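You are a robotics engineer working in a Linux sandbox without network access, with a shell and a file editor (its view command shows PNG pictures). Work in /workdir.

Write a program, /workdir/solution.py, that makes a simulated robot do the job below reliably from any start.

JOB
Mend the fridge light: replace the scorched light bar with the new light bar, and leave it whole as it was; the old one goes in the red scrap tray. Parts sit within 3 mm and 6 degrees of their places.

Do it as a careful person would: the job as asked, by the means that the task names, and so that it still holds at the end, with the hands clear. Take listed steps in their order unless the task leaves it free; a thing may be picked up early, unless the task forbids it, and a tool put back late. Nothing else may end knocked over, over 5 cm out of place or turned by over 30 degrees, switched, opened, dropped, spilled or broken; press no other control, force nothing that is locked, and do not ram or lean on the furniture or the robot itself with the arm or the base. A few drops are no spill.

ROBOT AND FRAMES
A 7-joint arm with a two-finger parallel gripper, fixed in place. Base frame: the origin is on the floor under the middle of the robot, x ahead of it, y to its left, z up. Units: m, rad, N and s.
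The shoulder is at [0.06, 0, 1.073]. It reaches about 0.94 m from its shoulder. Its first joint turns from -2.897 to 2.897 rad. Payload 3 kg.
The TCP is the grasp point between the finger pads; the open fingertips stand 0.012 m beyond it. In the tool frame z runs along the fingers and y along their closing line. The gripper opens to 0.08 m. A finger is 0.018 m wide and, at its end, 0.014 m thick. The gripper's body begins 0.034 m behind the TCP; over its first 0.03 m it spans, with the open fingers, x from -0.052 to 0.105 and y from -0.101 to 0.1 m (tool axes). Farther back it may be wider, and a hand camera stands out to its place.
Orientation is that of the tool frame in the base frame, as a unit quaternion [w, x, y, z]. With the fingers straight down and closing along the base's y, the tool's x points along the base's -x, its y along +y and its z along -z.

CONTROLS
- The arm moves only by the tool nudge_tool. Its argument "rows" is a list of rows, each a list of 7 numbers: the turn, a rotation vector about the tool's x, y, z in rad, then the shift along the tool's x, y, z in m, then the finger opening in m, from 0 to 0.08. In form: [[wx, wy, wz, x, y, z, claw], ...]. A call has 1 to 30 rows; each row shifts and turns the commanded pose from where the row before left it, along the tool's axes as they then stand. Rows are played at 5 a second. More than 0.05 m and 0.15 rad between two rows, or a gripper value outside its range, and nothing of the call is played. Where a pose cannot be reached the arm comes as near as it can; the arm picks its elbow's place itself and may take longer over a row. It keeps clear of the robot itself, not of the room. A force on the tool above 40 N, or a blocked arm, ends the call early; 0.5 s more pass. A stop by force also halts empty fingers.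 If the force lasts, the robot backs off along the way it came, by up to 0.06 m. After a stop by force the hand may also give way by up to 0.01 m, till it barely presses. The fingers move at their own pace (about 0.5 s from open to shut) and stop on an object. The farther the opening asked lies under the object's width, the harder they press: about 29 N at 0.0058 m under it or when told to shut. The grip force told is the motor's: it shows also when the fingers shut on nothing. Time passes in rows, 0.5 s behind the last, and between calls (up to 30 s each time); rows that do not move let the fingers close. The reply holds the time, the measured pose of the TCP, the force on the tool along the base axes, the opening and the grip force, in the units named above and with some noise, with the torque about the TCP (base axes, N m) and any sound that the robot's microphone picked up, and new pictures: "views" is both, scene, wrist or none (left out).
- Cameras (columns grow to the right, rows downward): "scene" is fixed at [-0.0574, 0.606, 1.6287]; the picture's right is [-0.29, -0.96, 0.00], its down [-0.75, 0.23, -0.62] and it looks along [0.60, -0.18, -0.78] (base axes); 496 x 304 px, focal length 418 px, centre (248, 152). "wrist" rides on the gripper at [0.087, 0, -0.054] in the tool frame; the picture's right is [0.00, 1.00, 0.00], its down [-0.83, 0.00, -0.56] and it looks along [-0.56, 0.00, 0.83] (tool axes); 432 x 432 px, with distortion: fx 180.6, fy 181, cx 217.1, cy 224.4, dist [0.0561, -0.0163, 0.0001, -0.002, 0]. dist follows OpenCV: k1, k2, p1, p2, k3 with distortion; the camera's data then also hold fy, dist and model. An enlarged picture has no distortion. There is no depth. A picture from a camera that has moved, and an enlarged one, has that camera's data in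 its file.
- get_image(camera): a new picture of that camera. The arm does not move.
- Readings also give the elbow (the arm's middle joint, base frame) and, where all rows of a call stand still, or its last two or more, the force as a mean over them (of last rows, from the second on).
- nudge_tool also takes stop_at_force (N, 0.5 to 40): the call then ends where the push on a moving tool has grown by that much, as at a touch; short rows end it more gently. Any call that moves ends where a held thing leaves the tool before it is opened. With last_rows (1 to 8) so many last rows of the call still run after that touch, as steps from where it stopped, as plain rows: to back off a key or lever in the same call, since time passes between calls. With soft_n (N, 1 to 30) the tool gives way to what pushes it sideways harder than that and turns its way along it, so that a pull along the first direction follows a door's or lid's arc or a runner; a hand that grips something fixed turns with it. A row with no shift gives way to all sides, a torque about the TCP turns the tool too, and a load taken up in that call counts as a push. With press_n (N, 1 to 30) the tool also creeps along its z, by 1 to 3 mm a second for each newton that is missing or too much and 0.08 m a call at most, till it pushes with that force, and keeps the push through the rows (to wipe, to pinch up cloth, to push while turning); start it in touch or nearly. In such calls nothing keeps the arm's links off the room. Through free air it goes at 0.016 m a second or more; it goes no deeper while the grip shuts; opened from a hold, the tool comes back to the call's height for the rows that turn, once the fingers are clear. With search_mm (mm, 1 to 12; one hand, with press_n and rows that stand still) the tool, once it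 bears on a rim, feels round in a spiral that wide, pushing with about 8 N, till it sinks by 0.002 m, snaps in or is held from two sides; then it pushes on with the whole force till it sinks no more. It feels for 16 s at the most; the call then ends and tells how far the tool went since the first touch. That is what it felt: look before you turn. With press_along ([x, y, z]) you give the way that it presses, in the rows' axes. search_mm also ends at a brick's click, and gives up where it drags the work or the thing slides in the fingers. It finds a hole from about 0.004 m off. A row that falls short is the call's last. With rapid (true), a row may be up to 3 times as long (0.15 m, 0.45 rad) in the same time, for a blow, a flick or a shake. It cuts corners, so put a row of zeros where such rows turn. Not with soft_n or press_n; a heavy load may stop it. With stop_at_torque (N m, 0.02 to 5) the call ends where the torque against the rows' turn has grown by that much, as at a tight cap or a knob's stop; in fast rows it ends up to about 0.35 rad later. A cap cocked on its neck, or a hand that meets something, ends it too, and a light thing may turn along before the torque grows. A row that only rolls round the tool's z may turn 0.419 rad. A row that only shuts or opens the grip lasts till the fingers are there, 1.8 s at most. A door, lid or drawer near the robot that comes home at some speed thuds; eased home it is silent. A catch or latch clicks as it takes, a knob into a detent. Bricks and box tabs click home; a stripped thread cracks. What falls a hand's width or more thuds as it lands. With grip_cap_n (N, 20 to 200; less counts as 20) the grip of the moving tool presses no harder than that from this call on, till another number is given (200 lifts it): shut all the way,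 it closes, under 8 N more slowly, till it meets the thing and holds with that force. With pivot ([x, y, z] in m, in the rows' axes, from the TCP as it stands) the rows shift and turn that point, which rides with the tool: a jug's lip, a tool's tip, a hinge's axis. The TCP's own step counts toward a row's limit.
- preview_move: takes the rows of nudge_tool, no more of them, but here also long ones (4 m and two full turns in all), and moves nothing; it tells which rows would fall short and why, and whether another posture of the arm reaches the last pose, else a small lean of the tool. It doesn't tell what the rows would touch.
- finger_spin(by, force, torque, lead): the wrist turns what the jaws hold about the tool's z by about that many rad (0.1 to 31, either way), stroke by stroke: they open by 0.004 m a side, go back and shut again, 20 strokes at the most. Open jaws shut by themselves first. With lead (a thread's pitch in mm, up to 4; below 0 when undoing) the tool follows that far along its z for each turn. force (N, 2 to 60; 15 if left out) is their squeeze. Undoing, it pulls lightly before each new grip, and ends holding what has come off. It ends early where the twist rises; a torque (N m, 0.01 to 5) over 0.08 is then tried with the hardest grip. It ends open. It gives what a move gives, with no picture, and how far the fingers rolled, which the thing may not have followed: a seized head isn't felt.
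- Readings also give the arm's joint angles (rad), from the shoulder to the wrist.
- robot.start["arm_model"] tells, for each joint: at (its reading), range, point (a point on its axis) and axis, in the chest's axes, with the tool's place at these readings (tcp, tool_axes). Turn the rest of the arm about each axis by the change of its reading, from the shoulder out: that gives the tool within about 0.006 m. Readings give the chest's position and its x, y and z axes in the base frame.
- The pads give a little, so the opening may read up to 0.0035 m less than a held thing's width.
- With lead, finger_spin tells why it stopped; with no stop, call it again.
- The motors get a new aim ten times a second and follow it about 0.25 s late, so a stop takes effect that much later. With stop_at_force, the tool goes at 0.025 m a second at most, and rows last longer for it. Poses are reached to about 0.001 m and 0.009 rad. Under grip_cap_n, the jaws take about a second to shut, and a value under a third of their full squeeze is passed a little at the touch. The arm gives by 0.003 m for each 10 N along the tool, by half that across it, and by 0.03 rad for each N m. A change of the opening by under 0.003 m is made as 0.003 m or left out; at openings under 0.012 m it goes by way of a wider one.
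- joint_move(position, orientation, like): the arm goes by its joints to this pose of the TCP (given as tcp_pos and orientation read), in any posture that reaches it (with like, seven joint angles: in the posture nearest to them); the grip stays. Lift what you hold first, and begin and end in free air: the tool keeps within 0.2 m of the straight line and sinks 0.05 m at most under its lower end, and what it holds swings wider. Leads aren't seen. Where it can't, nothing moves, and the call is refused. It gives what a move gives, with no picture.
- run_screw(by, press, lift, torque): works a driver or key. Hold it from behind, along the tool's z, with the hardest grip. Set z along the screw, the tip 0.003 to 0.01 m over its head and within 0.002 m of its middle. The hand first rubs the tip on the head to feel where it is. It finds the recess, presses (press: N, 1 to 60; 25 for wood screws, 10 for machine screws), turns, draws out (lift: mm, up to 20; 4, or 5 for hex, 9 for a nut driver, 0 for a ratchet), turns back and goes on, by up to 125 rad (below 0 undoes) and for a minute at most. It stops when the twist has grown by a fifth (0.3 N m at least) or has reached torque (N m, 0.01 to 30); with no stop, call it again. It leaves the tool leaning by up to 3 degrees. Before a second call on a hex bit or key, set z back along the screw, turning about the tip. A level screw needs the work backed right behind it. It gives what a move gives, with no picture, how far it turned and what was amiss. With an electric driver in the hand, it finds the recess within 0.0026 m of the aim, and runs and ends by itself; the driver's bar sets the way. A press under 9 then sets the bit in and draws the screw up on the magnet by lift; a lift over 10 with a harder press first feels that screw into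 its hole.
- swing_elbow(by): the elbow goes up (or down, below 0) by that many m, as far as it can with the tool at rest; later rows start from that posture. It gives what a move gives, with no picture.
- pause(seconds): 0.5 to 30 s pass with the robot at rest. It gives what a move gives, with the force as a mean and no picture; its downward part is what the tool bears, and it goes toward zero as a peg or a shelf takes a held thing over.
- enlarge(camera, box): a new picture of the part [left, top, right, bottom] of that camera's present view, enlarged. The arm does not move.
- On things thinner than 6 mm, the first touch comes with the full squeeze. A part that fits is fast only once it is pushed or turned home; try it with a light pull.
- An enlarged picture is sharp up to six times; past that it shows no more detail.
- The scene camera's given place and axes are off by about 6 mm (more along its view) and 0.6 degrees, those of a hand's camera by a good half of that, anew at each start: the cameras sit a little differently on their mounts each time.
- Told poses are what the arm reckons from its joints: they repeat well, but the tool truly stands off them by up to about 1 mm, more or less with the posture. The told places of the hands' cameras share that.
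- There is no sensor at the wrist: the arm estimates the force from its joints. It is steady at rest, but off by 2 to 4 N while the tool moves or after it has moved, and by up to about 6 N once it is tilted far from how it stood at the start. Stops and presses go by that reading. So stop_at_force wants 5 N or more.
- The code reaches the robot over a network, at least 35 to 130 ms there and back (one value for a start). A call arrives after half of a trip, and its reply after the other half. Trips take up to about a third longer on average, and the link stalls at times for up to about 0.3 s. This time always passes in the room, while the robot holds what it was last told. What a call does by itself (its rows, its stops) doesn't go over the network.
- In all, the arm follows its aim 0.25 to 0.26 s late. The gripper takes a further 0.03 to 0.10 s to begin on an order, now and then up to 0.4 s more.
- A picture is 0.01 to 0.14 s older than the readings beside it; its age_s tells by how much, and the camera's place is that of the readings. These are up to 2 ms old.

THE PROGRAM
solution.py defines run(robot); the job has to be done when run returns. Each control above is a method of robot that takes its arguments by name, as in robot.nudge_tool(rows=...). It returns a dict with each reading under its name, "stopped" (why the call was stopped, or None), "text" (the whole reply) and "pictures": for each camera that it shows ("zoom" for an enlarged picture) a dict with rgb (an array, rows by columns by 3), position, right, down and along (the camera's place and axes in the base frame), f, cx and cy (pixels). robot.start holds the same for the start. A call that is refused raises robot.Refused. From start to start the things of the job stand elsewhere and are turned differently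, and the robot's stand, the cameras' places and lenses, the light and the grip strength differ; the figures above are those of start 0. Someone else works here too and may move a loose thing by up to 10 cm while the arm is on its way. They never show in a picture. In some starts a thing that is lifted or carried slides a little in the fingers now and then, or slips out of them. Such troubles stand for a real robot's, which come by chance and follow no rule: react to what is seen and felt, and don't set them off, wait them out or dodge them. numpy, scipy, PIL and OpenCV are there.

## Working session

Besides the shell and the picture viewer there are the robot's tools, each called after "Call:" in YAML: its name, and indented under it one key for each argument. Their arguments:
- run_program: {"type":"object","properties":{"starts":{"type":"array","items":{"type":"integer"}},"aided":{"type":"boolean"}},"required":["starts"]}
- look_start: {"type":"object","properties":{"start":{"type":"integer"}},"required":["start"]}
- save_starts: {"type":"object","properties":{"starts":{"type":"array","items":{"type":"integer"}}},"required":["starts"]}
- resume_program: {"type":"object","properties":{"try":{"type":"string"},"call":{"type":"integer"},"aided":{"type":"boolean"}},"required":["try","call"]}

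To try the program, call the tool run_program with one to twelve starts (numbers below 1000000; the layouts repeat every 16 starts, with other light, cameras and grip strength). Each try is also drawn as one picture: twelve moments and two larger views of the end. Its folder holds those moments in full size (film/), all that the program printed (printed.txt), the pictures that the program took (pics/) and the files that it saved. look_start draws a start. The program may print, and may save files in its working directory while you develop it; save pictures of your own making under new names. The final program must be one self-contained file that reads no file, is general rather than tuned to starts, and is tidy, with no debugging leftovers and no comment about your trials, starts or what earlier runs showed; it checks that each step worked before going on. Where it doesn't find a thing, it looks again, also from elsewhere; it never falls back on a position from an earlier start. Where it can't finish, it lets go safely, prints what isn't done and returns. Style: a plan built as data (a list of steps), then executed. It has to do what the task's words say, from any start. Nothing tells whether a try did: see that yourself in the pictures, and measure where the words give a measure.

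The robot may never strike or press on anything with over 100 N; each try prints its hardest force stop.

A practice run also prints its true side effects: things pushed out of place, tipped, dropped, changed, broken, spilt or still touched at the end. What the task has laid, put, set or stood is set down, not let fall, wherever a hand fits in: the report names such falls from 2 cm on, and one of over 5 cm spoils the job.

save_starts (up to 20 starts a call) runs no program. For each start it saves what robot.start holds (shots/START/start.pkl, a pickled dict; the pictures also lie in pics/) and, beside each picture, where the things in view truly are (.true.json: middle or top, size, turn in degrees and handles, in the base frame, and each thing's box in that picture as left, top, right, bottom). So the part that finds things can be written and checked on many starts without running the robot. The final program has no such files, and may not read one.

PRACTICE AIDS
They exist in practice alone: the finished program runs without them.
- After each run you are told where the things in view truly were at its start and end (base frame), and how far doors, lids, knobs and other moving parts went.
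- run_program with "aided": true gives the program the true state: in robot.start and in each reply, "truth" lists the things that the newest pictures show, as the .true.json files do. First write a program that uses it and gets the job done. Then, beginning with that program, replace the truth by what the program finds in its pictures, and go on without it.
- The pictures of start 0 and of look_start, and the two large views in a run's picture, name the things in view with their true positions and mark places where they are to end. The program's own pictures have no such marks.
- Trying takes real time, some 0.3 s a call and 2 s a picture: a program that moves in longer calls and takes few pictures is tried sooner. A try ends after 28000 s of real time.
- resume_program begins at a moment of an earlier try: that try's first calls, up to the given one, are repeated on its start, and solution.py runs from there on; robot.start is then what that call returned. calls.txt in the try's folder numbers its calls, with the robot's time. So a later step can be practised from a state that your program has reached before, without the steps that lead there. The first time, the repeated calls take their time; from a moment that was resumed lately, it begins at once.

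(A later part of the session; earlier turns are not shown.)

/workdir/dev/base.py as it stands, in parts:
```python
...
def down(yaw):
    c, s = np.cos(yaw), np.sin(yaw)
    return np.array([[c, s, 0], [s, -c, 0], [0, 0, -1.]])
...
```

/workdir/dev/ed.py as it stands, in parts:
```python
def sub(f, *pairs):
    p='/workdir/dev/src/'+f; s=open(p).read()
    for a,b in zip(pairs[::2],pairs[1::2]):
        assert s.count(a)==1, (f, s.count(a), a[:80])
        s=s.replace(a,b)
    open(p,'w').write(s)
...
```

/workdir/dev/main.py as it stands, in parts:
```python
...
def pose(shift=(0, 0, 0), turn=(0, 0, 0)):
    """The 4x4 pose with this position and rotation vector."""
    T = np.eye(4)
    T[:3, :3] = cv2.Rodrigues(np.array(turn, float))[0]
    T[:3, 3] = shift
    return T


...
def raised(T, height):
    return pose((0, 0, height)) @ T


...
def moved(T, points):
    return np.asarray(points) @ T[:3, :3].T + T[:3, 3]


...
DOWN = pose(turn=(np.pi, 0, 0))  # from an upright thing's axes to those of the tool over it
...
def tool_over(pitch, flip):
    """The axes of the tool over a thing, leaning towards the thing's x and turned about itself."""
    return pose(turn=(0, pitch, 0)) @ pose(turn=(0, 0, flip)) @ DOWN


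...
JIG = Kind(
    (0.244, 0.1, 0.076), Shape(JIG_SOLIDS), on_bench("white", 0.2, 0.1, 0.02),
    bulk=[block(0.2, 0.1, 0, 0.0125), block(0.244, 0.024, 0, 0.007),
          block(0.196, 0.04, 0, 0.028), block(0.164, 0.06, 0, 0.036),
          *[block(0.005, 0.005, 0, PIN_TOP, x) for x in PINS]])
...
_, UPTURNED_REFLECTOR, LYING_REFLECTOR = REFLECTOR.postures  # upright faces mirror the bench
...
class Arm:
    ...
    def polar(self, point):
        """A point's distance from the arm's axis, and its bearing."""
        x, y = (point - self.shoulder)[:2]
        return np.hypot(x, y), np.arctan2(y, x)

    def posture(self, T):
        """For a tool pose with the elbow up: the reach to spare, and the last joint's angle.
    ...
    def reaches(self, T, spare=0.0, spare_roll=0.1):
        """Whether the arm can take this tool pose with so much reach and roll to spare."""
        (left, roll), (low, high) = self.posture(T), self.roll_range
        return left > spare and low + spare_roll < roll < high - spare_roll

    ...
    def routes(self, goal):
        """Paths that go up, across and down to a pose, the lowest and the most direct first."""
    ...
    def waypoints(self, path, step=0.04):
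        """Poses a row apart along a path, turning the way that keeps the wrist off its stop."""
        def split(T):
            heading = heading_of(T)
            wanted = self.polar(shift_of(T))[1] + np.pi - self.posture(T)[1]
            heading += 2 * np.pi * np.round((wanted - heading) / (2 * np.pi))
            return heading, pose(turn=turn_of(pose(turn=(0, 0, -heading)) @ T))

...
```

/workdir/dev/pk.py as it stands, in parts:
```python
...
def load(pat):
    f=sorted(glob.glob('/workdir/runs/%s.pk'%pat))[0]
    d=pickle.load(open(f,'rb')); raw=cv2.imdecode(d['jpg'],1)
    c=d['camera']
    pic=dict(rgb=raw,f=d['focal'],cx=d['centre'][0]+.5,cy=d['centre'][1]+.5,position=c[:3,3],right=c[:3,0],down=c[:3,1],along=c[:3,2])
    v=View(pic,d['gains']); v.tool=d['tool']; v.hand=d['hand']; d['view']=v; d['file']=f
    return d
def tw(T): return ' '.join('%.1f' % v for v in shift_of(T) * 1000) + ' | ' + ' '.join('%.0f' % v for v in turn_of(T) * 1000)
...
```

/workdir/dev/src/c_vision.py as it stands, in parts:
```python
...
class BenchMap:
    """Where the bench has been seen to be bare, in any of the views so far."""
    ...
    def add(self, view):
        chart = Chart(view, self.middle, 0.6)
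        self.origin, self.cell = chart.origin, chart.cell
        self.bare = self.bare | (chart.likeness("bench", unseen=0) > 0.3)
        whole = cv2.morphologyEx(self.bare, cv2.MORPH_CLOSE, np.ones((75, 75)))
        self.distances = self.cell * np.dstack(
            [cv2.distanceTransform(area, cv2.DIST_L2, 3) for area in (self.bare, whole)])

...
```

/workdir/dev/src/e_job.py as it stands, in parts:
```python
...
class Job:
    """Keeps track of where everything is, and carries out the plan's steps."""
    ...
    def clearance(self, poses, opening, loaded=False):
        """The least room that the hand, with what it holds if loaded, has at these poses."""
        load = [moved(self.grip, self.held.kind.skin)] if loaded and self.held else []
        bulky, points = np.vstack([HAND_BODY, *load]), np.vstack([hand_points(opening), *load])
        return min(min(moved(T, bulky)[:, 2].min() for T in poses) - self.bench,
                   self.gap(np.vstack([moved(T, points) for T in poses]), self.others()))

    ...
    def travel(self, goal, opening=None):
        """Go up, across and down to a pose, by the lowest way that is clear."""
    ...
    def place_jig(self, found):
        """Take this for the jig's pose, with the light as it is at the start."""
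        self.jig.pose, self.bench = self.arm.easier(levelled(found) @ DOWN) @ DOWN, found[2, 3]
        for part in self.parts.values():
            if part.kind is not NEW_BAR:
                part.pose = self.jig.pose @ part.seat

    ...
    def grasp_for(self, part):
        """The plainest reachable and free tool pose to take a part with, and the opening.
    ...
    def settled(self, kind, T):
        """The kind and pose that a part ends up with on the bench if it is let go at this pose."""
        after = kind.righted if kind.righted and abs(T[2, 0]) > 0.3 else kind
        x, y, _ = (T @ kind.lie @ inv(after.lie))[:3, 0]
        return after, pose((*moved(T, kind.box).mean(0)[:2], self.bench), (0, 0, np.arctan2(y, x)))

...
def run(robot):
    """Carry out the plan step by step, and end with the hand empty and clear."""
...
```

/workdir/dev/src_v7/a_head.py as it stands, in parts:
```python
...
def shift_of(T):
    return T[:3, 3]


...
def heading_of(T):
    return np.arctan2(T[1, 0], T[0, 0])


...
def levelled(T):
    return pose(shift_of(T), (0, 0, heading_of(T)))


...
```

```bash
cd /workdir; cat dev/src/a_head.py; cat dev/t15.py; cat dev/src/x_drop.py; cat dev/lg.py
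```

```text
"""Mend the fridge light: strip it, scrap the scorched bar and rebuild it round the new one."""
import itertools
from contextlib import suppress
from dataclasses import dataclass, replace

import cv2
import numpy as np
from numpy.linalg import inv, norm
from scipy.spatial import ConvexHull
from scipy.spatial.transform import Rotation

# What is to be done, how, and with what. The light is rebuilt in the leaflet's order.
PLAN = [
    ("find the light and measure its place", "find_light"),
    ("see where the bench is bare", "map_bench"),
    ("find the tray and the new bar", "survey"),
    ("take the cover off", "move", "cover", "bench"),
    ("take the diffuser out", "move", "diffuser", "bench"),
    ("pull the first clip", "move", "first clip", "bench"),
    ("pull the second clip", "move", "second clip", "bench"),
    ("lift the reflector off", "move", "reflector", "bench"),
    ("lay the scorched bar in the scrap tray", "move", "scorched bar", "tray"),
    ("set the new bar on the pins", "move", "new bar", "seat"),
    ("put the reflector back", "move", "reflector", "seat"),
    ("push the second clip home", "move", "second clip", "seat"),
    ("push the first clip home", "move", "first clip", "seat"),
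    ("put the diffuser back", "move", "diffuser", "seat"),
    ("snap the cover on", "move", "cover", "seat"),
]
ATTEMPTS = 16  # at each step


class Setback(Exception):
    """Something did not go as meant; the step can look again and retry."""


class Crowded(Setback):
    """The fingers have no room to take a part."""


class Stuck(Exception):
    """The job cannot be finished."""


# ---------------------------------------------------------------- poses and solids

def pose(shift=(0, 0, 0), turn=(0, 0, 0)):
    """The 4x4 pose with this position and rotation vector."""
    T = np.eye(4)
    T[:3, :3] = cv2.Rodrigues(np.array(turn, float))[0]
    T[:3, 3] = shift
    return T


def shift_of(T):
    return T[:3, 3]


def turn_of(T):
    return Rotation.from_matrix(T[:3, :3]).as_rotvec()


def heading_of(T):
    return np.arctan2(T[1, 0], T[0, 0])


def raised(T, height):
    return pose((0, 0, height)) @ T


def levelled(T):
    return pose(shift_of(T), (0, 0, heading_of(T)))


def moved(T, points):
    return np.asarray(points) @ T[:3, :3].T + T[:3, 3]


def grid(*axes):
    return np.array(list(itertools.product(*axes)), float)


def span(low, high, step):
    return np.linspace(low, high, int(np.ceil((high - low) / step)) + 1)


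def ring(radius, z, x=0.0, corners=24):
    angle = np.arange(corners) * 2 * np.pi / corners
    return np.c_[x + radius * np.cos(angle), radius * np.sin(angle), np.full(corners, z)]


def rect(length, width, z, x=0.0, y=0.0):
    return np.array([(x + i * length / 2, y + j * width / 2, z)
                     for i, j in ((1, 1), (-1, 1), (-1, -1), (1, -1))])


def block(length, width, bottom, top, x=0.0, bevel=0.0):
    """The corners of a box, with all its edges bevelled if asked."""
    if not bevel:
        return np.vstack([rect(length, width, z, x) for z in (bottom, top)])
    short, slim = length - 2 * bevel, width - 2 * bevel
    return np.vstack([block(short, slim, bottom, top, x),
                      block(length, slim, bottom + bevel, top - bevel, x),
                      block(short, width, bottom + bevel, top - bevel, x)])


def faces(points):
    """The planes (outward normal, offset) that bound the points' convex hull."""
    return np.unique(ConvexHull(points).equations.round(9), axis=0)


DOWN = pose(turn=(np.pi, 0, 0))  # from an upright thing's axes to those of the tool over it
SLANT = np.pi / 4                # how the tool leans before a quarter turn, and after it


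def tool_over(pitch, flip):
    """The axes of the tool over a thing, leaning towards the thing's x and turned about itself."""
    return pose(turn=(0, pitch, 0)) @ pose(turn=(0, 0, flip)) @ DOWN

from pk import *
import time,re
def case(run,name):
    s=int(run.split('start')[1])
    class R: pass
    r=R(); r.start=pickle.load(open('/workdir/shots/%d/start.pkl'%(s%16),'rb'))
    j=Job(r); fs=sorted(glob.glob('/workdir/runs/%s/fit/*.pk'%run),key=lambda f:int(f.split('/')[-1].split('_')[1]))
    ds=[pickle.load(open(f,'rb')) for f in fs]
    j.jig.kind=JIG; j.place_jig(ds[-1]['jig']); j.map=BenchMap(moved(j.jig.pose,(0.1,-0.02,0)))
    for f in [f for f in fs if 'LEAFLET' in f][1:4]: j.map.add(load(f[len('/workdir/runs/'):-3])['view'])
    names={'TRAY':j.tray,'LEAFLET':j.leaflet,'NEW_BAR':j.parts['new bar'],'COVER':j.parts['cover'],'DIFFUSER':j.parts['diffuser'],'REFLECTOR':j.parts['reflector'],'CLIP':j.parts['first clip'],'SCORCHED_BAR':j.parts['scorched bar']}
    j.parts['second clip'].lost=True
    for d in ds:
        if d['sup']>0.6:
            if d['name'] in names: names[d['name']].pose=d['T']
            if d['name'].startswith('SCORCHED_BAR_'): p=j.parts['scorched bar']; p.pose=d['T']; p.kind=SCORCHED_BAR.postures[1 if 'BACK' in d['name'] else 2]
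    p=j.parts[name]; J=inv(j.jig.pose); print(run,tw(J@p.pose),p.kind.size)
    for k in range(6):
        t=time.time()
        try: g,o=j.grasp_for(p); print('  grasp',tw(J@g@DOWN)); break
        except Crowded: pass
        t1=time.time()
        try: top,shift=j.way_out(p)
        except Stuck: print('  stuck'); break
        p.pose=pose(shift)@p.pose; print('  top',tw(J@top@DOWN),'->',tw(J@p.pose),'%.1f %.1f s'%(t1-t,time.time()-t1))
for s in (177,185,186): case('047_start%d'%s,'scorched bar')

# ---- simulated slips
_rng = np.random.default_rng(int(abs(hash(str(_time.time()))) % 1e9))
_P = dict(p=1.0, most=1, who=None)
_D['drops'] = {}
_pick0 = Job.pick
def _pick(self, part):
    _D['doom'] = None
    
    if _rng.random() < _P['p'] and _D['drops'].get(part.name, 0) < _P['most'] and (not _P['who'] or any(w in part.name for w in _P['who'].split())):
        _D['doom'] = [int(_rng.choice([0, 0, 1, 2, 2, 3, 3, 4, 5])), part.pose[2, 3]]
    return _pick0(self, part)
Job.pick = _pick
_ga = _Robot.__getattr__
def _ga2(s, name):
    call = _ga(s, name)
    if name != 'nudge_tool': return call
    def f(**kw):
        j, doom = _D['job'], _D.get('doom')
        if not (j.held and doom) or set(kw) - {'rows', 'grip_cap_n'}: return call(**kw)
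        T = j.arm.aim; rows = kw['rows']
        for k, row in enumerate(rows):
            T = T @ pose(row[3:6], row[:3])
            if (T @ j.grip)[2, 3] - doom[1] > 0.02 and any(abs(v) > 1e-4 for v in row[:6]):
                doom[0] -= 1
                if doom[0] < 0: break
        else: return call(**kw)
        _D['doom'] = None; _D['drops'][j.held.name] = _D['drops'].get(j.held.name, 0) + 1
        _log('DROP', j.held.name, _tw(_rel(T @ j.grip)))
        w = min(0.08, j.held.kind.size[1] + 0.012)
        rows = rows[:k] + [r[:6] + [w] for r in rows[k:k + 2]] + [[0] * 6 + [w]]
        call(**{**kw, 'rows': rows})
        r = dict(call(rows=[[0.0] * 7] * 3, grip_cap_n=40)); r['stopped'] = 'stopped in row 1: the held thing left the tool'
        return r
    return f
_Robot.__getattr__ = _ga2
import sys,re,glob
# condensed log: lg.py run [from] [to] [v]
f=glob.glob('/workdir/runs/%s*/log.txt'%sys.argv[1])[0]
a=int(sys.argv[2]) if len(sys.argv)>2 else 0; b=int(sys.argv[3]) if len(sys.argv)>3 else 99999; v=len(sys.argv)>4
n=0
for l in open(f):
    l=l.rstrip(); m=re.match(r'  #(\d+) ',l)
    if m: n=int(m.group(1))
    if not a<=n<=b: continue
    if ' pic [' in l:
        if v and sys.argv[4]=='t': print(l)
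        continue
    if m and not v and not ('stopped' in l or 'heard' in l or 'press' in l or "['" in l): continue
    l=re.sub(r"\{'stop_at_force': (\d+)\}",r'saf\1',l); l=re.sub(r' \(cpu [\d.]+\)','',l); l=re.sub(r' q7 \S+','',l); l=re.sub(r' err .*? F ',' F ',l)
    l=re.sub(r'stopped in row (\d+): touch.*?( \[|$)',r'TOUCH\2',l)
    if not v and re.match(r'(find|inspect_grip|    fit JIG)',l): continue
    print(l[:200])
```

```bash
cd /workdir; python3 dev/lg.py 050_start197 | tail -60; cat dev/pk.py; cat dev/src/z_debug.py
```

```text
move second clip bench
    fit CLIP sup 1.00  at -57.7 -0.2 56.0 | 0 0 1  moved -1.8 -0.1 0.0 | 0 -0 -0
pick second clip
  #78 t140.1 n6  at -57.7 -0.1 87.7 | 0 4 -1  F [-0.7, 1.3, -0.9] w15.2/0 g40  ['heard: pop']
   grip -0.3 -0.3 15.2 | 0 4 0
lay
    fit CLIP sup 1.00  at -147.8 -88.0 53.7 | -0 2 -0  moved 1.0 -0.0 1.1 | 0 2 0
   grip -1.3 -0.3 14.1 | -0 3 -0
  #83 t148.7 n7 saf6 at -151.6 -87.4 14.8 | 0 4 -1  F [-1.4, 1.6, 0.5] w15.2/0 g40 TOUCH
    fit CLIP sup 1.00  at -149.4 -87.4 0.4 | 0 0 -1  moved 0.9 -0.3 0.4 | 0 0 -0
move reflector bench
    fit REFLECTOR sup 0.82  at -0.1 -0.3 46.0 | -0 0 2  moved -0.2 -0.3 0.0 | -0 0 1
pick reflector
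   grip 0.6 -0.3 14.8 | 0 -2 -0
lay
DROP reflector -0.3 71.5 77.7 | 0 1 0
!! Setback the arm was stopped on its way
move reflector bench
!! Setback the reflector is not in the hand
move reflector bench
hunt
    matches white [[0.9, 0.343, 0.859, -0.631]]
    fit LEAFLET sup 0.28  at -105.7 217.3 0.0 | 0 0 172  moved 9.3 1.3 0.0 | 0 0 19
    matches white [[0.447, 0.358, 0.711, 2.1], [0.23, 0.308, 0.591, 0.1], [0.217, 0.313, 0.576, 1.3], [0.212, 0.233, 0.694, 0.8], [0.206, 0.103, 0.761, 2.3], [0.205, 0.263, 0.636, 0.1], [0.205, 0.23, 
    fit REFLECTOR sup 0.59  at 0.6 120.6 0.4 | 0 -1 2915  moved -0.4 0.3 0.4 | -1 -0 32
    fit UPTURNED_REFLECTOR sup 1.00  at 0.8 119.3 0.1 | 0 -0 2915  moved -0.9 1.5 0.1 | -0 -0 31
    fit REFLECTOR sup 0.54  at 0.1 118.7 1.9 | 1 -0 2914  moved 0.6 0.8 1.9 | 0 -0 -0
    fit UPTURNED_REFLECTOR sup 0.96  at 1.1 118.5 0.1 | -0 -1 2915  moved -0.5 0.7 0.1 | -0 0 0
pick reflector
   grip 52.3 0.3 16.9 | 160 0 -3138
lay
  #110 t209.0 n7 saf6 at 4.8 -116.9 122.8 | 2001 533 -1864  F [5.1, 2.1, -1.7] w33.6/0 g39 TOUCH
!! Setback the reflector does not lie right
move reflector bench
!! Setback there is no clear way for the hand
move reflector bench
!! Setback there is no clear way for the hand
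move reflector bench
!! Setback there is no clear way for the hand
move reflector bench
!! Setback there is no clear way for the hand
move reflector bench
!! Setback there is no clear way for the hand
move reflector bench
!! Setback there is no clear way for the hand
move reflector bench
!! Setback there is no clear way for the hand
move reflector bench
!! Setback there is no clear way for the hand
move reflector bench
!! Setback there is no clear way for the hand
move reflector bench
!! Setback there is no clear way for the hand
move reflector bench
!! Setback there is no clear way for the hand
move reflector bench
!! Setback there is no clear way for the hand
move reflector bench
!! Setback there is no clear way for the hand
withdraw
import sys,pickle,glob,cv2,numpy as np
sys.path.insert(0,'/workdir/dev')
import main as M
from main import *
def load(pat):
    f=sorted(glob.glob('/workdir/runs/%s.pk'%pat))[0]
    d=pickle.load(open(f,'rb')); raw=cv2.imdecode(d['jpg'],1)
    c=d['camera']
    pic=dict(rgb=raw,f=d['focal'],cx=d['centre'][0]+.5,cy=d['centre'][1]+.5,position=c[:3,3],right=c[:3,0],down=c[:3,1],along=c[:3,2])
    v=View(pic,d['gains']); v.tool=d['tool']; v.hand=d['hand']; d['view']=v; d['file']=f
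    return d
def tw(T): return ' '.join('%.1f' % v for v in shift_of(T) * 1000) + ' | ' + ' '.join('%.0f' % v for v in turn_of(T) * 1000)
def draw(view, shape, T, hidden, s=2, dots=True):
    im=np.clip(view.rgb,0,255).astype(np.uint8)[:,:,::-1].copy()
    im=cv2.resize(im,None,fx=s,fy=s,interpolation=cv2.INTER_CUBIC)
    if dots:
        c=moved(inv(view.camera)@T,shape.corners)
        i,j,t,normal,tint=edge_samples(view,shape,c,view.screens(hidden))
        at=view.pixels(c[i]+t*(c[j]-c[i]))
        if len(i):
            off,found=nearest_edges(view,at,normal,tint,2.0)
            for a,o,g in zip(at,off,found):
                cv2.circle(im,tuple(((a+.5)*s*16-8).astype(int).tolist()),20,(0,255,0) if g and abs(o)<1.3 else (0,0,255) if g else (255,0,255),-1,cv2.LINE_AA,4)
    return im

# ================================================================ DEV ONLY
import time as _time, pickle as _pickle, traceback as _tb, os as _os, sys as _sys
np.set_printoptions(precision=2, suppress=True, linewidth=220)
_D = dict(n=0, job=None, cmd=None, last=None, t0=_time.process_time(), pic=0)
def _log(*a):
    with open('log.txt', 'a') as f: print(*a, file=f)
def _tw(T): return ' '.join('%.1f' % v for v in shift_of(T) * 1000) + ' | ' + ' '.join('%.0f' % v for v in turn_of(T) * 1000)
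def _rel(T):
    j = _D['job']
    return T if j is None or j.jig.pose is None else inv(j.jig.pose) @ T
class _Robot:
    def __init__(s, r): s._r = r; s.start = r.start; s.Refused = r.Refused
    def __getattr__(s, name):
        def call(**kw):
            _D['n'] += 1
            r = getattr(s._r, name)(**kw)
            if r.get('truth'): _D['truth'] = r['truth']
            if 'heard' in r.get('text', '') and not _D.get('keys'): _D['keys'] = 1; _log('KEYS', list(r), r.get('heard'))
            if name == 'enlarge':
                _D['pic'] += 1
                _log('  #%d pic %s' % (_D['n'], kw['box']), *[(t['name'], t['centre'], t['yaw'], t['tilt']) for t in r.get('truth') or [] if t['name'] not in ('leaflet', 'red scrap tray')])
            elif 'tcp_pos' in r:
                known = ('t:','tcp_pos','orientation','force','wrist_torque','width','grip_force','joint','elbow','chest','pictures','truth','stopped in','stops so far','joints allow','mean force')
                w, x, y, z = r['orientation']; at = pose(r['tcp_pos'], Rotation.from_quat([x, y, z, w]).as_rotvec())
                goal = _D['job'].arm.aim
                for row in kw.get('rows', []): goal = goal @ pose(row[3:6], row[:3])
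                opts = {k: v for k, v in kw.items() if k not in ('rows', 'grip_cap_n')}
                _log('  #%d t%.1f n%d' % (_D['n'], r['t'], len(kw.get('rows', []))), opts or '', 'at', _tw(_rel(at) @ DOWN), ' err', _tw(inv(goal @ DOWN) @ at @ DOWN), ' F', r['force'], 'w%.1f/%.0f g%.0f q7 %.2f,%.2f,%.2f' % (r['width'] * 1000, kw['rows'][-1][6] * 1000 if 'rows' in kw else -1, r['grip_force'], *np.array(r['joint angles'])[[6,5,2]]), (r['stopped'] or '').replace('the force on the tool changed by as much as', 'touch')[:60 if 'changed by' in (r['stopped'] or '') else 240], [x for x in r['text'].split('\n') if not x.startswith(known)] or '')
            return r
        return call
def _draw(view, shape, Tcam, screens, name):
    im = np.clip(view.rgb, 0, 255).astype(np.uint8)[:, :, ::-1].copy()
    try:
        c = moved(Tcam, shape.corners)
        i, j, t, normal, tint = edge_samples(view, shape, c, screens)
        at = view.pixels(c[i] + t * (c[j] - c[i]))
        if len(i):
            off, found = nearest_edges(view, at, normal, tint, 2.0)
            for a, o, g in zip(at, off, found):
                cv2.circle(im, tuple((a * 16).astype(int).tolist()), 12, (0, 255, 0) if g and abs(o) < 1.3 else (0, 0, 255) if g else (255, 0, 255), -1, cv2.LINE_AA, 4)
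    except Exception as e: _log('draw', repr(e))
    _os.makedirs('fit', exist_ok=True)
    cv2.imwrite('fit/%s.jpg' % name, im, [cv2.IMWRITE_JPEG_QUALITY, 88])
_vi = View.__init__
def _v(self, picture, *a): _vi(self, picture, *a); self.raw = picture['rgb']
View.__init__ = _v
_fit_pose = fit_pose
def _kname(kind):
    own = [k for k, v in globals().items() if v is kind and k.isupper()]
    if own: return own[0]
    return _kname(kind.postures[0]) + {0: '_END', 1: '_SIDE', 2: '_BACK'}[int(abs(kind.lie[:3, 2]).argmax())]
def _vd(view): return dict(jpg=cv2.imencode('.png', view.raw)[1], gains=_D['job'].eye.gains, camera=view.camera, tool=view.tool, hand=view.hand, focal=view.focal, centre=view.centre)
def fit_pose(views, kind, guess, slack, reach, hidden_by=()):
    T, sup = _fit_pose(views, kind, guess, slack, reach, hidden_by); view = views[-1]
    name = _kname(kind); guess = np.reshape(guess, (-1, 4, 4))[0]
    _log('    fit %s sup %.2f  at %s  moved %s' % (name, sup, _tw(_rel(T)), _tw(inv(guess) @ T)))
    _D['k'] = _D.get('k', 0) + 1
    tag = '%03d_%d_%s' % (_D['n'], _D['k'], name)
    _draw(view, kind.shape, inv(view.camera) @ T, view.screens(hidden_by), tag)
    _pickle.dump(dict(jpg=cv2.imencode('.png', view.raw)[1], n=_D['n'], name=name, gains=_D['job'].eye.gains, camera=view.camera, tool=view.tool, hand=view.hand, focal=view.focal, centre=view.centre, guess=guess, slack=slack, reach=reach, hidden=hidden_by, T=T, sup=sup, jig=_D['job'].jig.pose, more=[_vd(v) for v in views[:-1]], truth=_D.get('truth'), middle=_D.get('middle')), open('fit/%s.pk' % tag, 'wb'))
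    return T, sup
_scour = scour
def scour(views, kind, middle):
    t = _time.process_time(); _D['middle'] = middle; r = _scour(views, kind, middle); _log('    scour %.1f s' % (_time.process_time() - t)); return r
_matches = Chart.matches
def _m(self, sketch, turns, count=4):
    r = _matches(self, sketch, turns, count); _log('    matches', sketch[0][0], np.array(r).round(3).tolist()); return r
Chart.matches = _m
def _wrap(cls, name):
    f = getattr(cls, name)
    def g(self, *a, **k):
        _log(name, *[getattr(x, 'name', x) for x in a if isinstance(x, (str, Thing))], '(cpu %.1f)' % (_time.process_time() - _D['t0']))
        try: r = f(self, *a, **k)
        except Exception as e:
            if not isinstance(e, (Setback, Stuck)): _log(_tb.format_exc())
            if not hasattr(e, 'told'): e.told = 1; _log('!!', type(e).__name__, e); _D.setdefault('ev', []).append(str(e))
            raise
        if name == 'calibrate': _log('   correction', _tw(self.eye.correction), 'jig', _tw(self.jig.pose))
        if name in ('inspect_grip', 'pick'): _log('   grip', _tw(inv(self.grip) @ DOWN))
        return r
    setattr(cls, name, g)
for _n in ('move', 'hunt', 'calibrate', 'pick', 'lay', 'fit', 'inspect_grip', 'withdraw', 'find', 'drag', 'fish'): _wrap(Job, _n)
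_init = Job.__init__
def _i(self, robot): _init(self, robot); _D['job'] = self
Job.__init__ = _i
_run = run
def run(robot):
    try: _run(_Robot(robot))
    except Exception: _log(_tb.format_exc()); print(_tb.format_exc()[-600:])
    print('calls', _D['n'], 'pics', _D['pic'], _D.get('ev', ''))
```

```bash
cd /workdir; python3 dev/lg.py 050_start197 104 200 v | head -30; grep -n "correction" runs/050_start197/log.txt; tail -5 runs/050_start197/calls.txt | cut -c1-300; ls runs/050_start197
```

```text
  #104 t189.8 n11 saf6 at -50.0 129.9 17.3 | 9 95 -225  F [1.5, 0.5, 0.7] w53.6/54 g0
  #105 t191.6 n5  at -49.9 129.8 17.0 | 10 102 -226  F [1.5, 0.8, 0.1] w33.6/0 g40
  #106 t193.0 n4  at -49.7 129.6 68.9 | 10 102 -226  F [-0.1, 1.5, -0.5] w33.6/0 g40
   grip 52.3 0.3 16.9 | 160 0 -3138
lay
  #107 t200.1 n30  at 63.3 -165.5 172.9 | -1376 -105 1332  F [3.0, 0.2, -1.3] w33.6/0 g40
  #108 t204.9 n21  at 5.4 -117.0 172.1 | 2003 542 -1866  F [5.0, 5.3, -3.2] w33.6/0 g40
  #109 t207.5 n10 saf6 at 5.1 -117.1 125.3 | 2001 533 -1864  F [4.1, 1.8, -2.8] w33.6/0 g40
  #110 t209.0 n7 saf6 at 4.8 -116.9 122.8 | 2001 533 -1864  F [5.1, 2.1, -1.7] w33.6/0 g39 TOUCH
  #111 t210.3 n2  at 4.8 -116.9 122.7 | 2001 533 -1864  F [5.2, 2.1, -2.5] w53.6/54 g0
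  #112 t211.5 n3  at 5.5 -117.2 163.3 | 1998 535 -1863  F [4.2, 3.0, -1.0] w53.6/54 g0
  #113 t212.3 n1  at 5.5 -116.8 170.9 | 1998 531 -1866  F [4.1, 3.3, -2.1] w53.6/54 g0
!! Setback the reflector does not lie right
move reflector bench
find reflector
!! Setback there is no clear way for the hand
move reflector bench
find reflector
!! Setback there is no clear way for the hand
move reflector bench
find reflector
!! Setback there is no clear way for the hand
move reflector bench
find reflector
!! Setback there is no clear way for the hand
move reflector bench
find reflector
!! Setback there is no clear way for the hand
move reflector bench
find reflector
20:   correction -3.2 4.7 8.7 | -6 -1 -1 jig 272.3 625.8 740.2 | -0 0 -783
109 207.5 s nudge_tool
110 209.0 s nudge_tool
111 210.3 s nudge_tool
112 211.5 s nudge_tool
113 212.3 s nudge_tool
calls.txt
film
film.png
fit
log.txt
pics
printed.txt
solution.py
```

```bash
cd /workdir; grep -n "#10[5-9]\|#11[0-3]" runs/050_start197/log.txt | sed 's/.*q7/q7/' ; cat > dev/t20.py <<'EOF'
from pk import *
import time,re
def job(run):
    s=int(run.split('start')[1])
    class R: pass
    r=R(); r.start=pickle.load(open('/workdir/shots/%d/start.pkl'%(s%16),'rb'))
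    j=Job(r); fs=sorted(glob.glob('/workdir/runs/%s/fit/*.pk'%run),key=lambda f:int(f.split('/')[-1].split('_')[1]))
    ds=[pickle.load(open(f,'rb')) for f in fs]
    j.jig.kind=JIG; j.place_jig(ds[-1]['jig']); j.map=BenchMap(moved(j.jig.pose,(0.1,-0.02,0)))
    for f in [f for f in fs if 'LEAFLET' in f][1:4]: j.map.add(load(f[len('/workdir/runs/'):-3])['view'])
    names={'TRAY':j.tray,'LEAFLET':j.leaflet,'NEW_BAR':j.parts['new bar'],'COVER':j.parts['cover'],'DIFFUSER':j.parts['diffuser'],'REFLECTOR':j.parts['reflector'],'CLIP':j.parts['first clip'],'SCORCHED_BAR':j.parts['scorched bar']}
    j.parts['second clip'].lost=True
    for d in ds:
        if d['sup']>0.6 and d['name'] in names: names[d['name']].pose=d['T']
    return j
if __name__=='__main__':
    j=job('050_start197'); J=j.jig.pose
    p=j.parts['reflector']; p.kind=UPTURNED_REFLECTOR
    j.grip=inv(pose((.0523,.0003,.0169),(.16,0,-3.138))@DOWN)
    T=J@pose((.0048,-.1169,.1228),(2.001,.533,-1.864))@DOWN
    p.kind,p.pose=j.settled(p.kind,T@j.grip)
    print(tw(inv(J)@p.pose),p.kind.size)
    j.arm.aim=J@pose((.0055,-.1168,.1709),(1.998,.531,-1.866))@DOWN
    g,o=j.grasp_for(p); goal=raised(g,j.HOVER)
    print('aim',j.arm.posture(j.arm.aim),j.arm.aim[:3,2],j.arm.aim[:3,0],j.arm.aim[:3,3]); print('goal',j.arm.posture(goal),goal[:3,2],goal[:3,0],goal[:3,3], j.arm.roll_range)
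    print(j.clearance([j.arm.aim],o),j.clearance([goal],o))
    for path in j.arm.routes(goal):
        way=j.arm.waypoints(path,step=0.015)
        ps=np.array([j.arm.posture(T) for T in way])
        print(len(path),'%.3f'%max(T[2,3] for T in way),'spare %.3f roll %.2f %.2f'%(ps[:,0].min(),ps[:,1].min(),ps[:,1].max()),'clear %.3f'%j.clearance(way,o))
EOF
cd dev && python3 t20.py 2>&1 | head -70
```

```text
q7 -0.88,0.99,0.25  
q7 -0.87,1.02,0.26  
q7 -2.24,2.26,0.57  
q7 -3.64,2.17,0.60  
q7 -3.60,2.16,0.56  
q7 -3.60,2.16,0.56 stopped in row 4: touch was asked; the commanded pose now li 
q7 -3.60,2.16,0.56  
q7 -3.64,2.16,0.58  
q7 -3.65,2.16,0.58  
12.6 -112.9 0.0 | 0 -0 522 (np.float64(0.013000000000000006), np.float64(0.034), np.float64(0.136))
aim (np.float64(0.17827219588393628), np.float64(-3.547307206230947)) [ 0.96391726 -0.25751769  0.06744005] [ 0.06437567 -0.02032244 -0.99771878] [0.19376945 0.53926868 0.91110283]
goal (np.float64(0.20032075738004418), np.float64(-2.4638957843306004)) [-0.69302237  0.18525592 -0.69670671] [ 0.67307344 -0.17992326 -0.71735609] [0.21168461 0.53430817 0.91320283] [-3.64774, 2.07694]
0.02442482217673736 0.02176529064413002
2 0.913 spare -0.192 roll -3.62 -2.46 clear 0.013
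3 0.913 spare -0.198 roll -3.62 -2.46 clear 0.014
3 0.913 spare -0.193 roll -3.60 -2.46 clear 0.017
4 0.913 spare -0.045 roll -3.87 2.35 clear 0.008
3 0.928 spare -0.191 roll -3.64 -2.44 clear 0.017
4 0.928 spare -0.200 roll -3.63 -2.44 clear 0.021
4 0.928 spare -0.195 roll -3.61 -2.44 clear 0.022
5 0.928 spare -0.039 roll -3.89 2.32 clear 0.016
3 0.943 spare -0.190 roll -3.65 -2.42 clear 0.017
4 0.943 spare -0.200 roll -3.65 -2.42 clear 0.021
4 0.943 spare -0.199 roll -3.62 -2.42 clear 0.022
5 0.943 spare -0.032 roll -3.92 2.30 clear 0.022
3 0.958 spare -0.188 roll -3.68 -2.40 clear 0.017
4 0.958 spare -0.198 roll -3.67 -2.40 clear 0.021
4 0.958 spare -0.203 roll -3.64 -2.40 clear 0.022
5 0.958 spare -0.025 roll -3.87 2.34 clear 0.022
3 0.973 spare -0.183 roll -3.70 -2.37 clear 0.017
4 0.973 spare -0.196 roll -3.69 -2.37 clear 0.021
4 0.973 spare -0.203 roll -3.66 -2.37 clear 0.022
5 0.973 spare -0.018 roll -3.89 2.32 clear 0.022
3 0.988 spare -0.178 roll -3.72 -2.35 clear 0.018
4 0.988 spare -0.195 roll -3.72 -2.35 clear 0.021
4 0.988 spare -0.201 roll -3.68 -2.35 clear 0.022
5 0.988 spare -0.012 roll -3.92 2.29 clear 0.022
3 1.003 spare -0.173 roll -3.75 -2.33 clear 0.022
4 1.003 spare -0.189 roll -3.74 -2.33 clear 0.021
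4 1.003 spare -0.197 roll -3.71 -2.33 clear 0.022
5 1.003 spare -0.005 roll -3.87 2.34 clear 0.022
3 1.018 spare -0.168 roll -3.78 -2.31 clear 0.022
4 1.018 spare -0.183 roll -3.77 -2.31 clear 0.022
4 1.018 spare -0.196 roll -3.74 -2.31 clear 0.022
5 1.018 spare 0.002 roll -3.90 2.31 clear 0.022
3 1.033 spare -0.162 roll -3.81 -2.28 clear 0.022
4 1.033 spare -0.176 roll -3.80 -2.28 clear 0.022
4 1.033 spare -0.187 roll -3.77 -2.28 clear 0.022
5 1.033 spare 0.010 roll -3.92 2.29 clear 0.022
3 1.048 spare -0.156 roll -3.83 -2.26 clear 0.022
4 1.048 spare -0.169 roll -3.83 -2.26 clear 0.022
4 1.048 spare -0.177 roll -3.81 -2.26 clear 0.022
5 1.048 spare 0.017 roll -3.87 2.34 clear 0.022
3 1.063 spare -0.149 roll -3.86 -2.24 clear 0.022
4 1.063 spare -0.161 roll -3.86 -2.24 clear 0.022
4 1.063 spare -0.166 roll -3.85 -2.24 clear 0.022
5 1.063 spare 0.024 roll -3.90 2.31 clear 0.022
3 1.078 spare -0.143 roll -3.90 -2.22 clear 0.022
4 1.078 spare -0.154 roll -3.89 -2.22 clear 0.022
4 1.078 spare -0.156 roll -3.89 -2.22 clear 0.022
5 1.078 spare 0.032 roll -3.92 2.28 clear 0.022
3 1.093 spare -0.136 roll -3.93 2.36 clear 0.022
4 1.093 spare -0.145 roll -3.92 -2.20 clear 0.022
4 1.093 spare -0.144 roll -3.93 -2.20 clear 0.022
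5 1.093 spare 0.038 roll -3.87 2.33 clear 0.022
3 1.108 spare -0.128 roll -3.93 2.34 clear 0.022
4 1.108 spare -0.136 roll -3.92 2.35 clear 0.022
4 1.108 spare -0.131 roll -3.93 2.35 clear 0.022
5 1.108 spare 0.045 roll -3.90 2.31 clear 0.022
3 1.123 spare -0.120 roll -3.90 2.35 clear 0.022
4 1.123 spare -0.127 roll -3.92 2.35 clear 0.022
4 1.123 spare -0.118 roll -3.92 2.35 clear 0.022
5 1.123 spare 0.052 roll -3.92 2.28 clear 0.022
3 1.138 spare -0.112 roll -3.92 2.35 clear 0.022
4 1.138 spare -0.117 roll -3.92 2.35 clear 0.022
4 1.138 spare -0.105 roll -3.92 2.35 clear 0.022
5 1.138 spare 0.059 roll -3.87 2.33 clear 0.022
3 1.153 spare -0.104 roll -3.89 2.35 clear 0.022
4 1.153 spare -0.109 roll -3.93 2.35 clear 0.022
```

```bash
cd /workdir; cp -r dev/src dev/src_v8; cat > dev/t21.py <<'EOF'
from t20 import *
j=job('050_start197'); J=j.jig.pose; arm=j.arm
rng=np.random.default_rng(0)
def rnd(lo,hi):
    while True:
        a=rng.uniform(0,6.28); l=rng.uniform(lo,hi)
        p=moved(J,(rng.uniform(-.25,.25),rng.uniform(-.15,.15),0.07+0.08*l))
        T=pose(p,(l*np.cos(a),l*np.sin(a),0))@pose(turn=(0,0,rng.uniform(0,6.28)))@DOWN
        if arm.reaches(T,0.01) and j.clearance([T],0.05)>0.015: return T
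pairs=[(rnd(0.7,1.5),rnd(0,0.8)) for _ in range(60)]
pairs+= [(b,a) for a,b in pairs[:40]]
arm.glide=lambda *p,**k: p
bad=0;t=time.time();tops=[]
for a,b in pairs:
    arm.aim=a; arm.reading=dict(arm.reading,width=0.05)
    try: p=j.travel(b,0.05); tops.append(max(T[2,3] for T in p)-max(a[2,3],b[2,3]))
    except Setback: bad+=1
print('bad',bad,'of',len(pairs),time.time()-t,np.mean(tops))
EOF
cd dev; python3 t21.py
```

```text
bad 0 of 100 11.22491979598999 -0.00030000000000000024
```

```bash
cd /workdir/dev; cat > t21.py <<'EOF'
from t20 import *
j=job('050_start197'); J=j.jig.pose; arm=j.arm
rng=np.random.default_rng(0)
def rnd(lo,hi):
    while True:
        p=moved(J,(rng.uniform(-.25,.25),rng.uniform(-.15,.15),0))
        l=rng.uniform(lo,hi); p[2]+=0.07+0.08*l
        h=arm.polar(p)[1]+np.pi/2+rng.choice([0,0.7,-0.7])+rng.choice([0,np.pi])
        T=pose(p,(0,0,h))@pose(turn=rng.normal(0,0.05,3))@tool_over(l,rng.choice([0,np.pi]))
        if arm.reaches(T,0.01) and j.clearance([T],0.05)>0.015: return T
pairs=[(rnd(0.7,1.55),rnd(0.6,0.8)) for _ in range(150)]
pairs+= [(b,a) for a,b in pairs[:60]]
pairs.append((J@pose((.0055,-.1168,.1709),(1.998,.531,-1.866))@DOWN, None))
p=j.parts['reflector']; p.kind=UPTURNED_REFLECTOR
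j.grip=inv(pose((.0523,.0003,.0169),(.16,0,-3.138))@DOWN)
T=J@pose((.0048,-.1169,.1228),(2.001,.533,-1.864))@DOWN
p.kind,p.pose=j.settled(p.kind,T@j.grip); pairs[-1]=(pairs[-1][0],raised(j.grasp_for(p)[0],j.HOVER))
arm.glide=lambda *p,**k: p
bad=[];t=time.time();tops=[]
for k,(a,b) in enumerate(pairs):
    p.lost=k<len(pairs)-1
    arm.aim=a; arm.reading=dict(arm.reading,width=0.05)
    try: q=j.travel(b,0.05); tops.append(max(T[2,3] for T in q)-max(a[2,3],b[2,3]))
    except Setback: bad.append(k)
print('bad',bad,'of',len(pairs),time.time()-t,np.mean(tops))
EOF
python3 t21.py
```

```text
bad [210] of 211 27.395745277404785 0.005585714285714288
```

```bash
cd /workdir; grep -n "heading_of\|levelled" dev/src/[a-e]_*.py
```

```text
dev/src/a_head.py:63:def heading_of(T):
dev/src/a_head.py:71:def levelled(T):
dev/src/a_head.py:72:    return pose(shift_of(T), (0, 0, heading_of(T)))
dev/src/d_arm.py:70:                           [levelled(T) @ DOWN for T in ends]):
dev/src/d_arm.py:78:            heading = heading_of(T)
dev/src/e_job.py:191:        middle = levelled(part.pose)
dev/src/e_job.py:251:        self.jig.pose, self.bench = self.arm.easier(levelled(found) @ DOWN) @ DOWN, found[2, 3]
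dev/src/e_job.py:377:            at = pose(shift_of(part.pose), (0, 0, heading_of(self.jig.pose)))
dev/src/e_job.py:382:        askew = heading_of(part.pose) - heading_of(self.jig.pose)
dev/src/e_job.py:613:        over = pose(moved(part.pose, (0, 0, kind.size[2])), (0, 0, heading_of(part.pose)))
```

```bash
cd /workdir; PYTHONPATH=dev python3 - <<'EOF'
from ed import *
sub('a_head.py', '''def raised(T, height):''', '''def twist_of(T):
    """The heading that a tool pose is left with once it is swung to point straight down."""
    return np.arctan2(T[1, 0] + T[0, 1], T[0, 0] - T[1, 1])


def raised(T, height):''')
sub('d_arm.py', '''[levelled(T) @ DOWN for T in ends]''', '''[pose(shift_of(T), (0, 0, twist_of(T))) @ DOWN for T in ends]''',
 '''heading = heading_of(T)''', '''heading = twist_of(T)''')
EOF
dev/mk.sh; cd dev; python3 t21.py; python3 t20.py | head -24
```

```text
1607 dev/main.py
bad [] of 211 25.35378646850586 0.0032772511848341234
12.6 -112.9 0.0 | 0 -0 522 (np.float64(0.013000000000000006), np.float64(0.034), np.float64(0.136))
aim (np.float64(0.17827219588393628), np.float64(-3.547307206230947)) [ 0.96391726 -0.25751769  0.06744005] [ 0.06437567 -0.02032244 -0.99771878] [0.19376945 0.53926868 0.91110283]
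goal (np.float64(0.20032075738004418), np.float64(-2.4638957843306004)) [-0.69302237  0.18525592 -0.69670671] [ 0.67307344 -0.17992326 -0.71735609] [0.21168461 0.53430817 0.91320283] [-3.64774, 2.07694]
0.02442482217673736 0.02176529064413002
2 0.913 spare -0.004 roll -3.65 -2.46 clear 0.017
3 0.913 spare 0.062 roll -3.60 -2.46 clear -0.006
3 0.913 spare 0.115 roll -3.57 -2.46 clear -0.006
4 0.913 spare -0.006 roll -3.65 1.59 clear 0.019
3 0.928 spare -0.004 roll -3.66 -2.44 clear 0.019
4 0.928 spare 0.063 roll -3.61 -2.44 clear -0.006
4 0.928 spare 0.116 roll -3.58 -2.44 clear -0.006
5 0.928 spare -0.006 roll -3.66 1.59 clear 0.021
3 0.943 spare -0.004 roll -3.67 -2.42 clear 0.020
4 0.943 spare 0.063 roll -3.62 -2.42 clear -0.006
4 0.943 spare 0.118 roll -3.59 -2.42 clear -0.006
5 0.943 spare -0.006 roll -3.67 1.59 clear 0.022
3 0.958 spare -0.004 roll -3.68 -2.40 clear 0.021
4 0.958 spare 0.063 roll -3.64 -2.40 clear -0.005
4 0.958 spare 0.118 roll -3.61 -2.40 clear -0.006
5 0.958 spare -0.006 roll -3.68 1.59 clear 0.022
3 0.973 spare -0.005 roll -3.70 -2.37 clear 0.022
4 0.973 spare 0.063 roll -3.65 -2.37 clear 0.000
4 0.973 spare 0.119 roll -3.63 -2.37 clear -0.003
5 0.973 spare -0.007 roll -3.70 1.59 clear 0.022
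```

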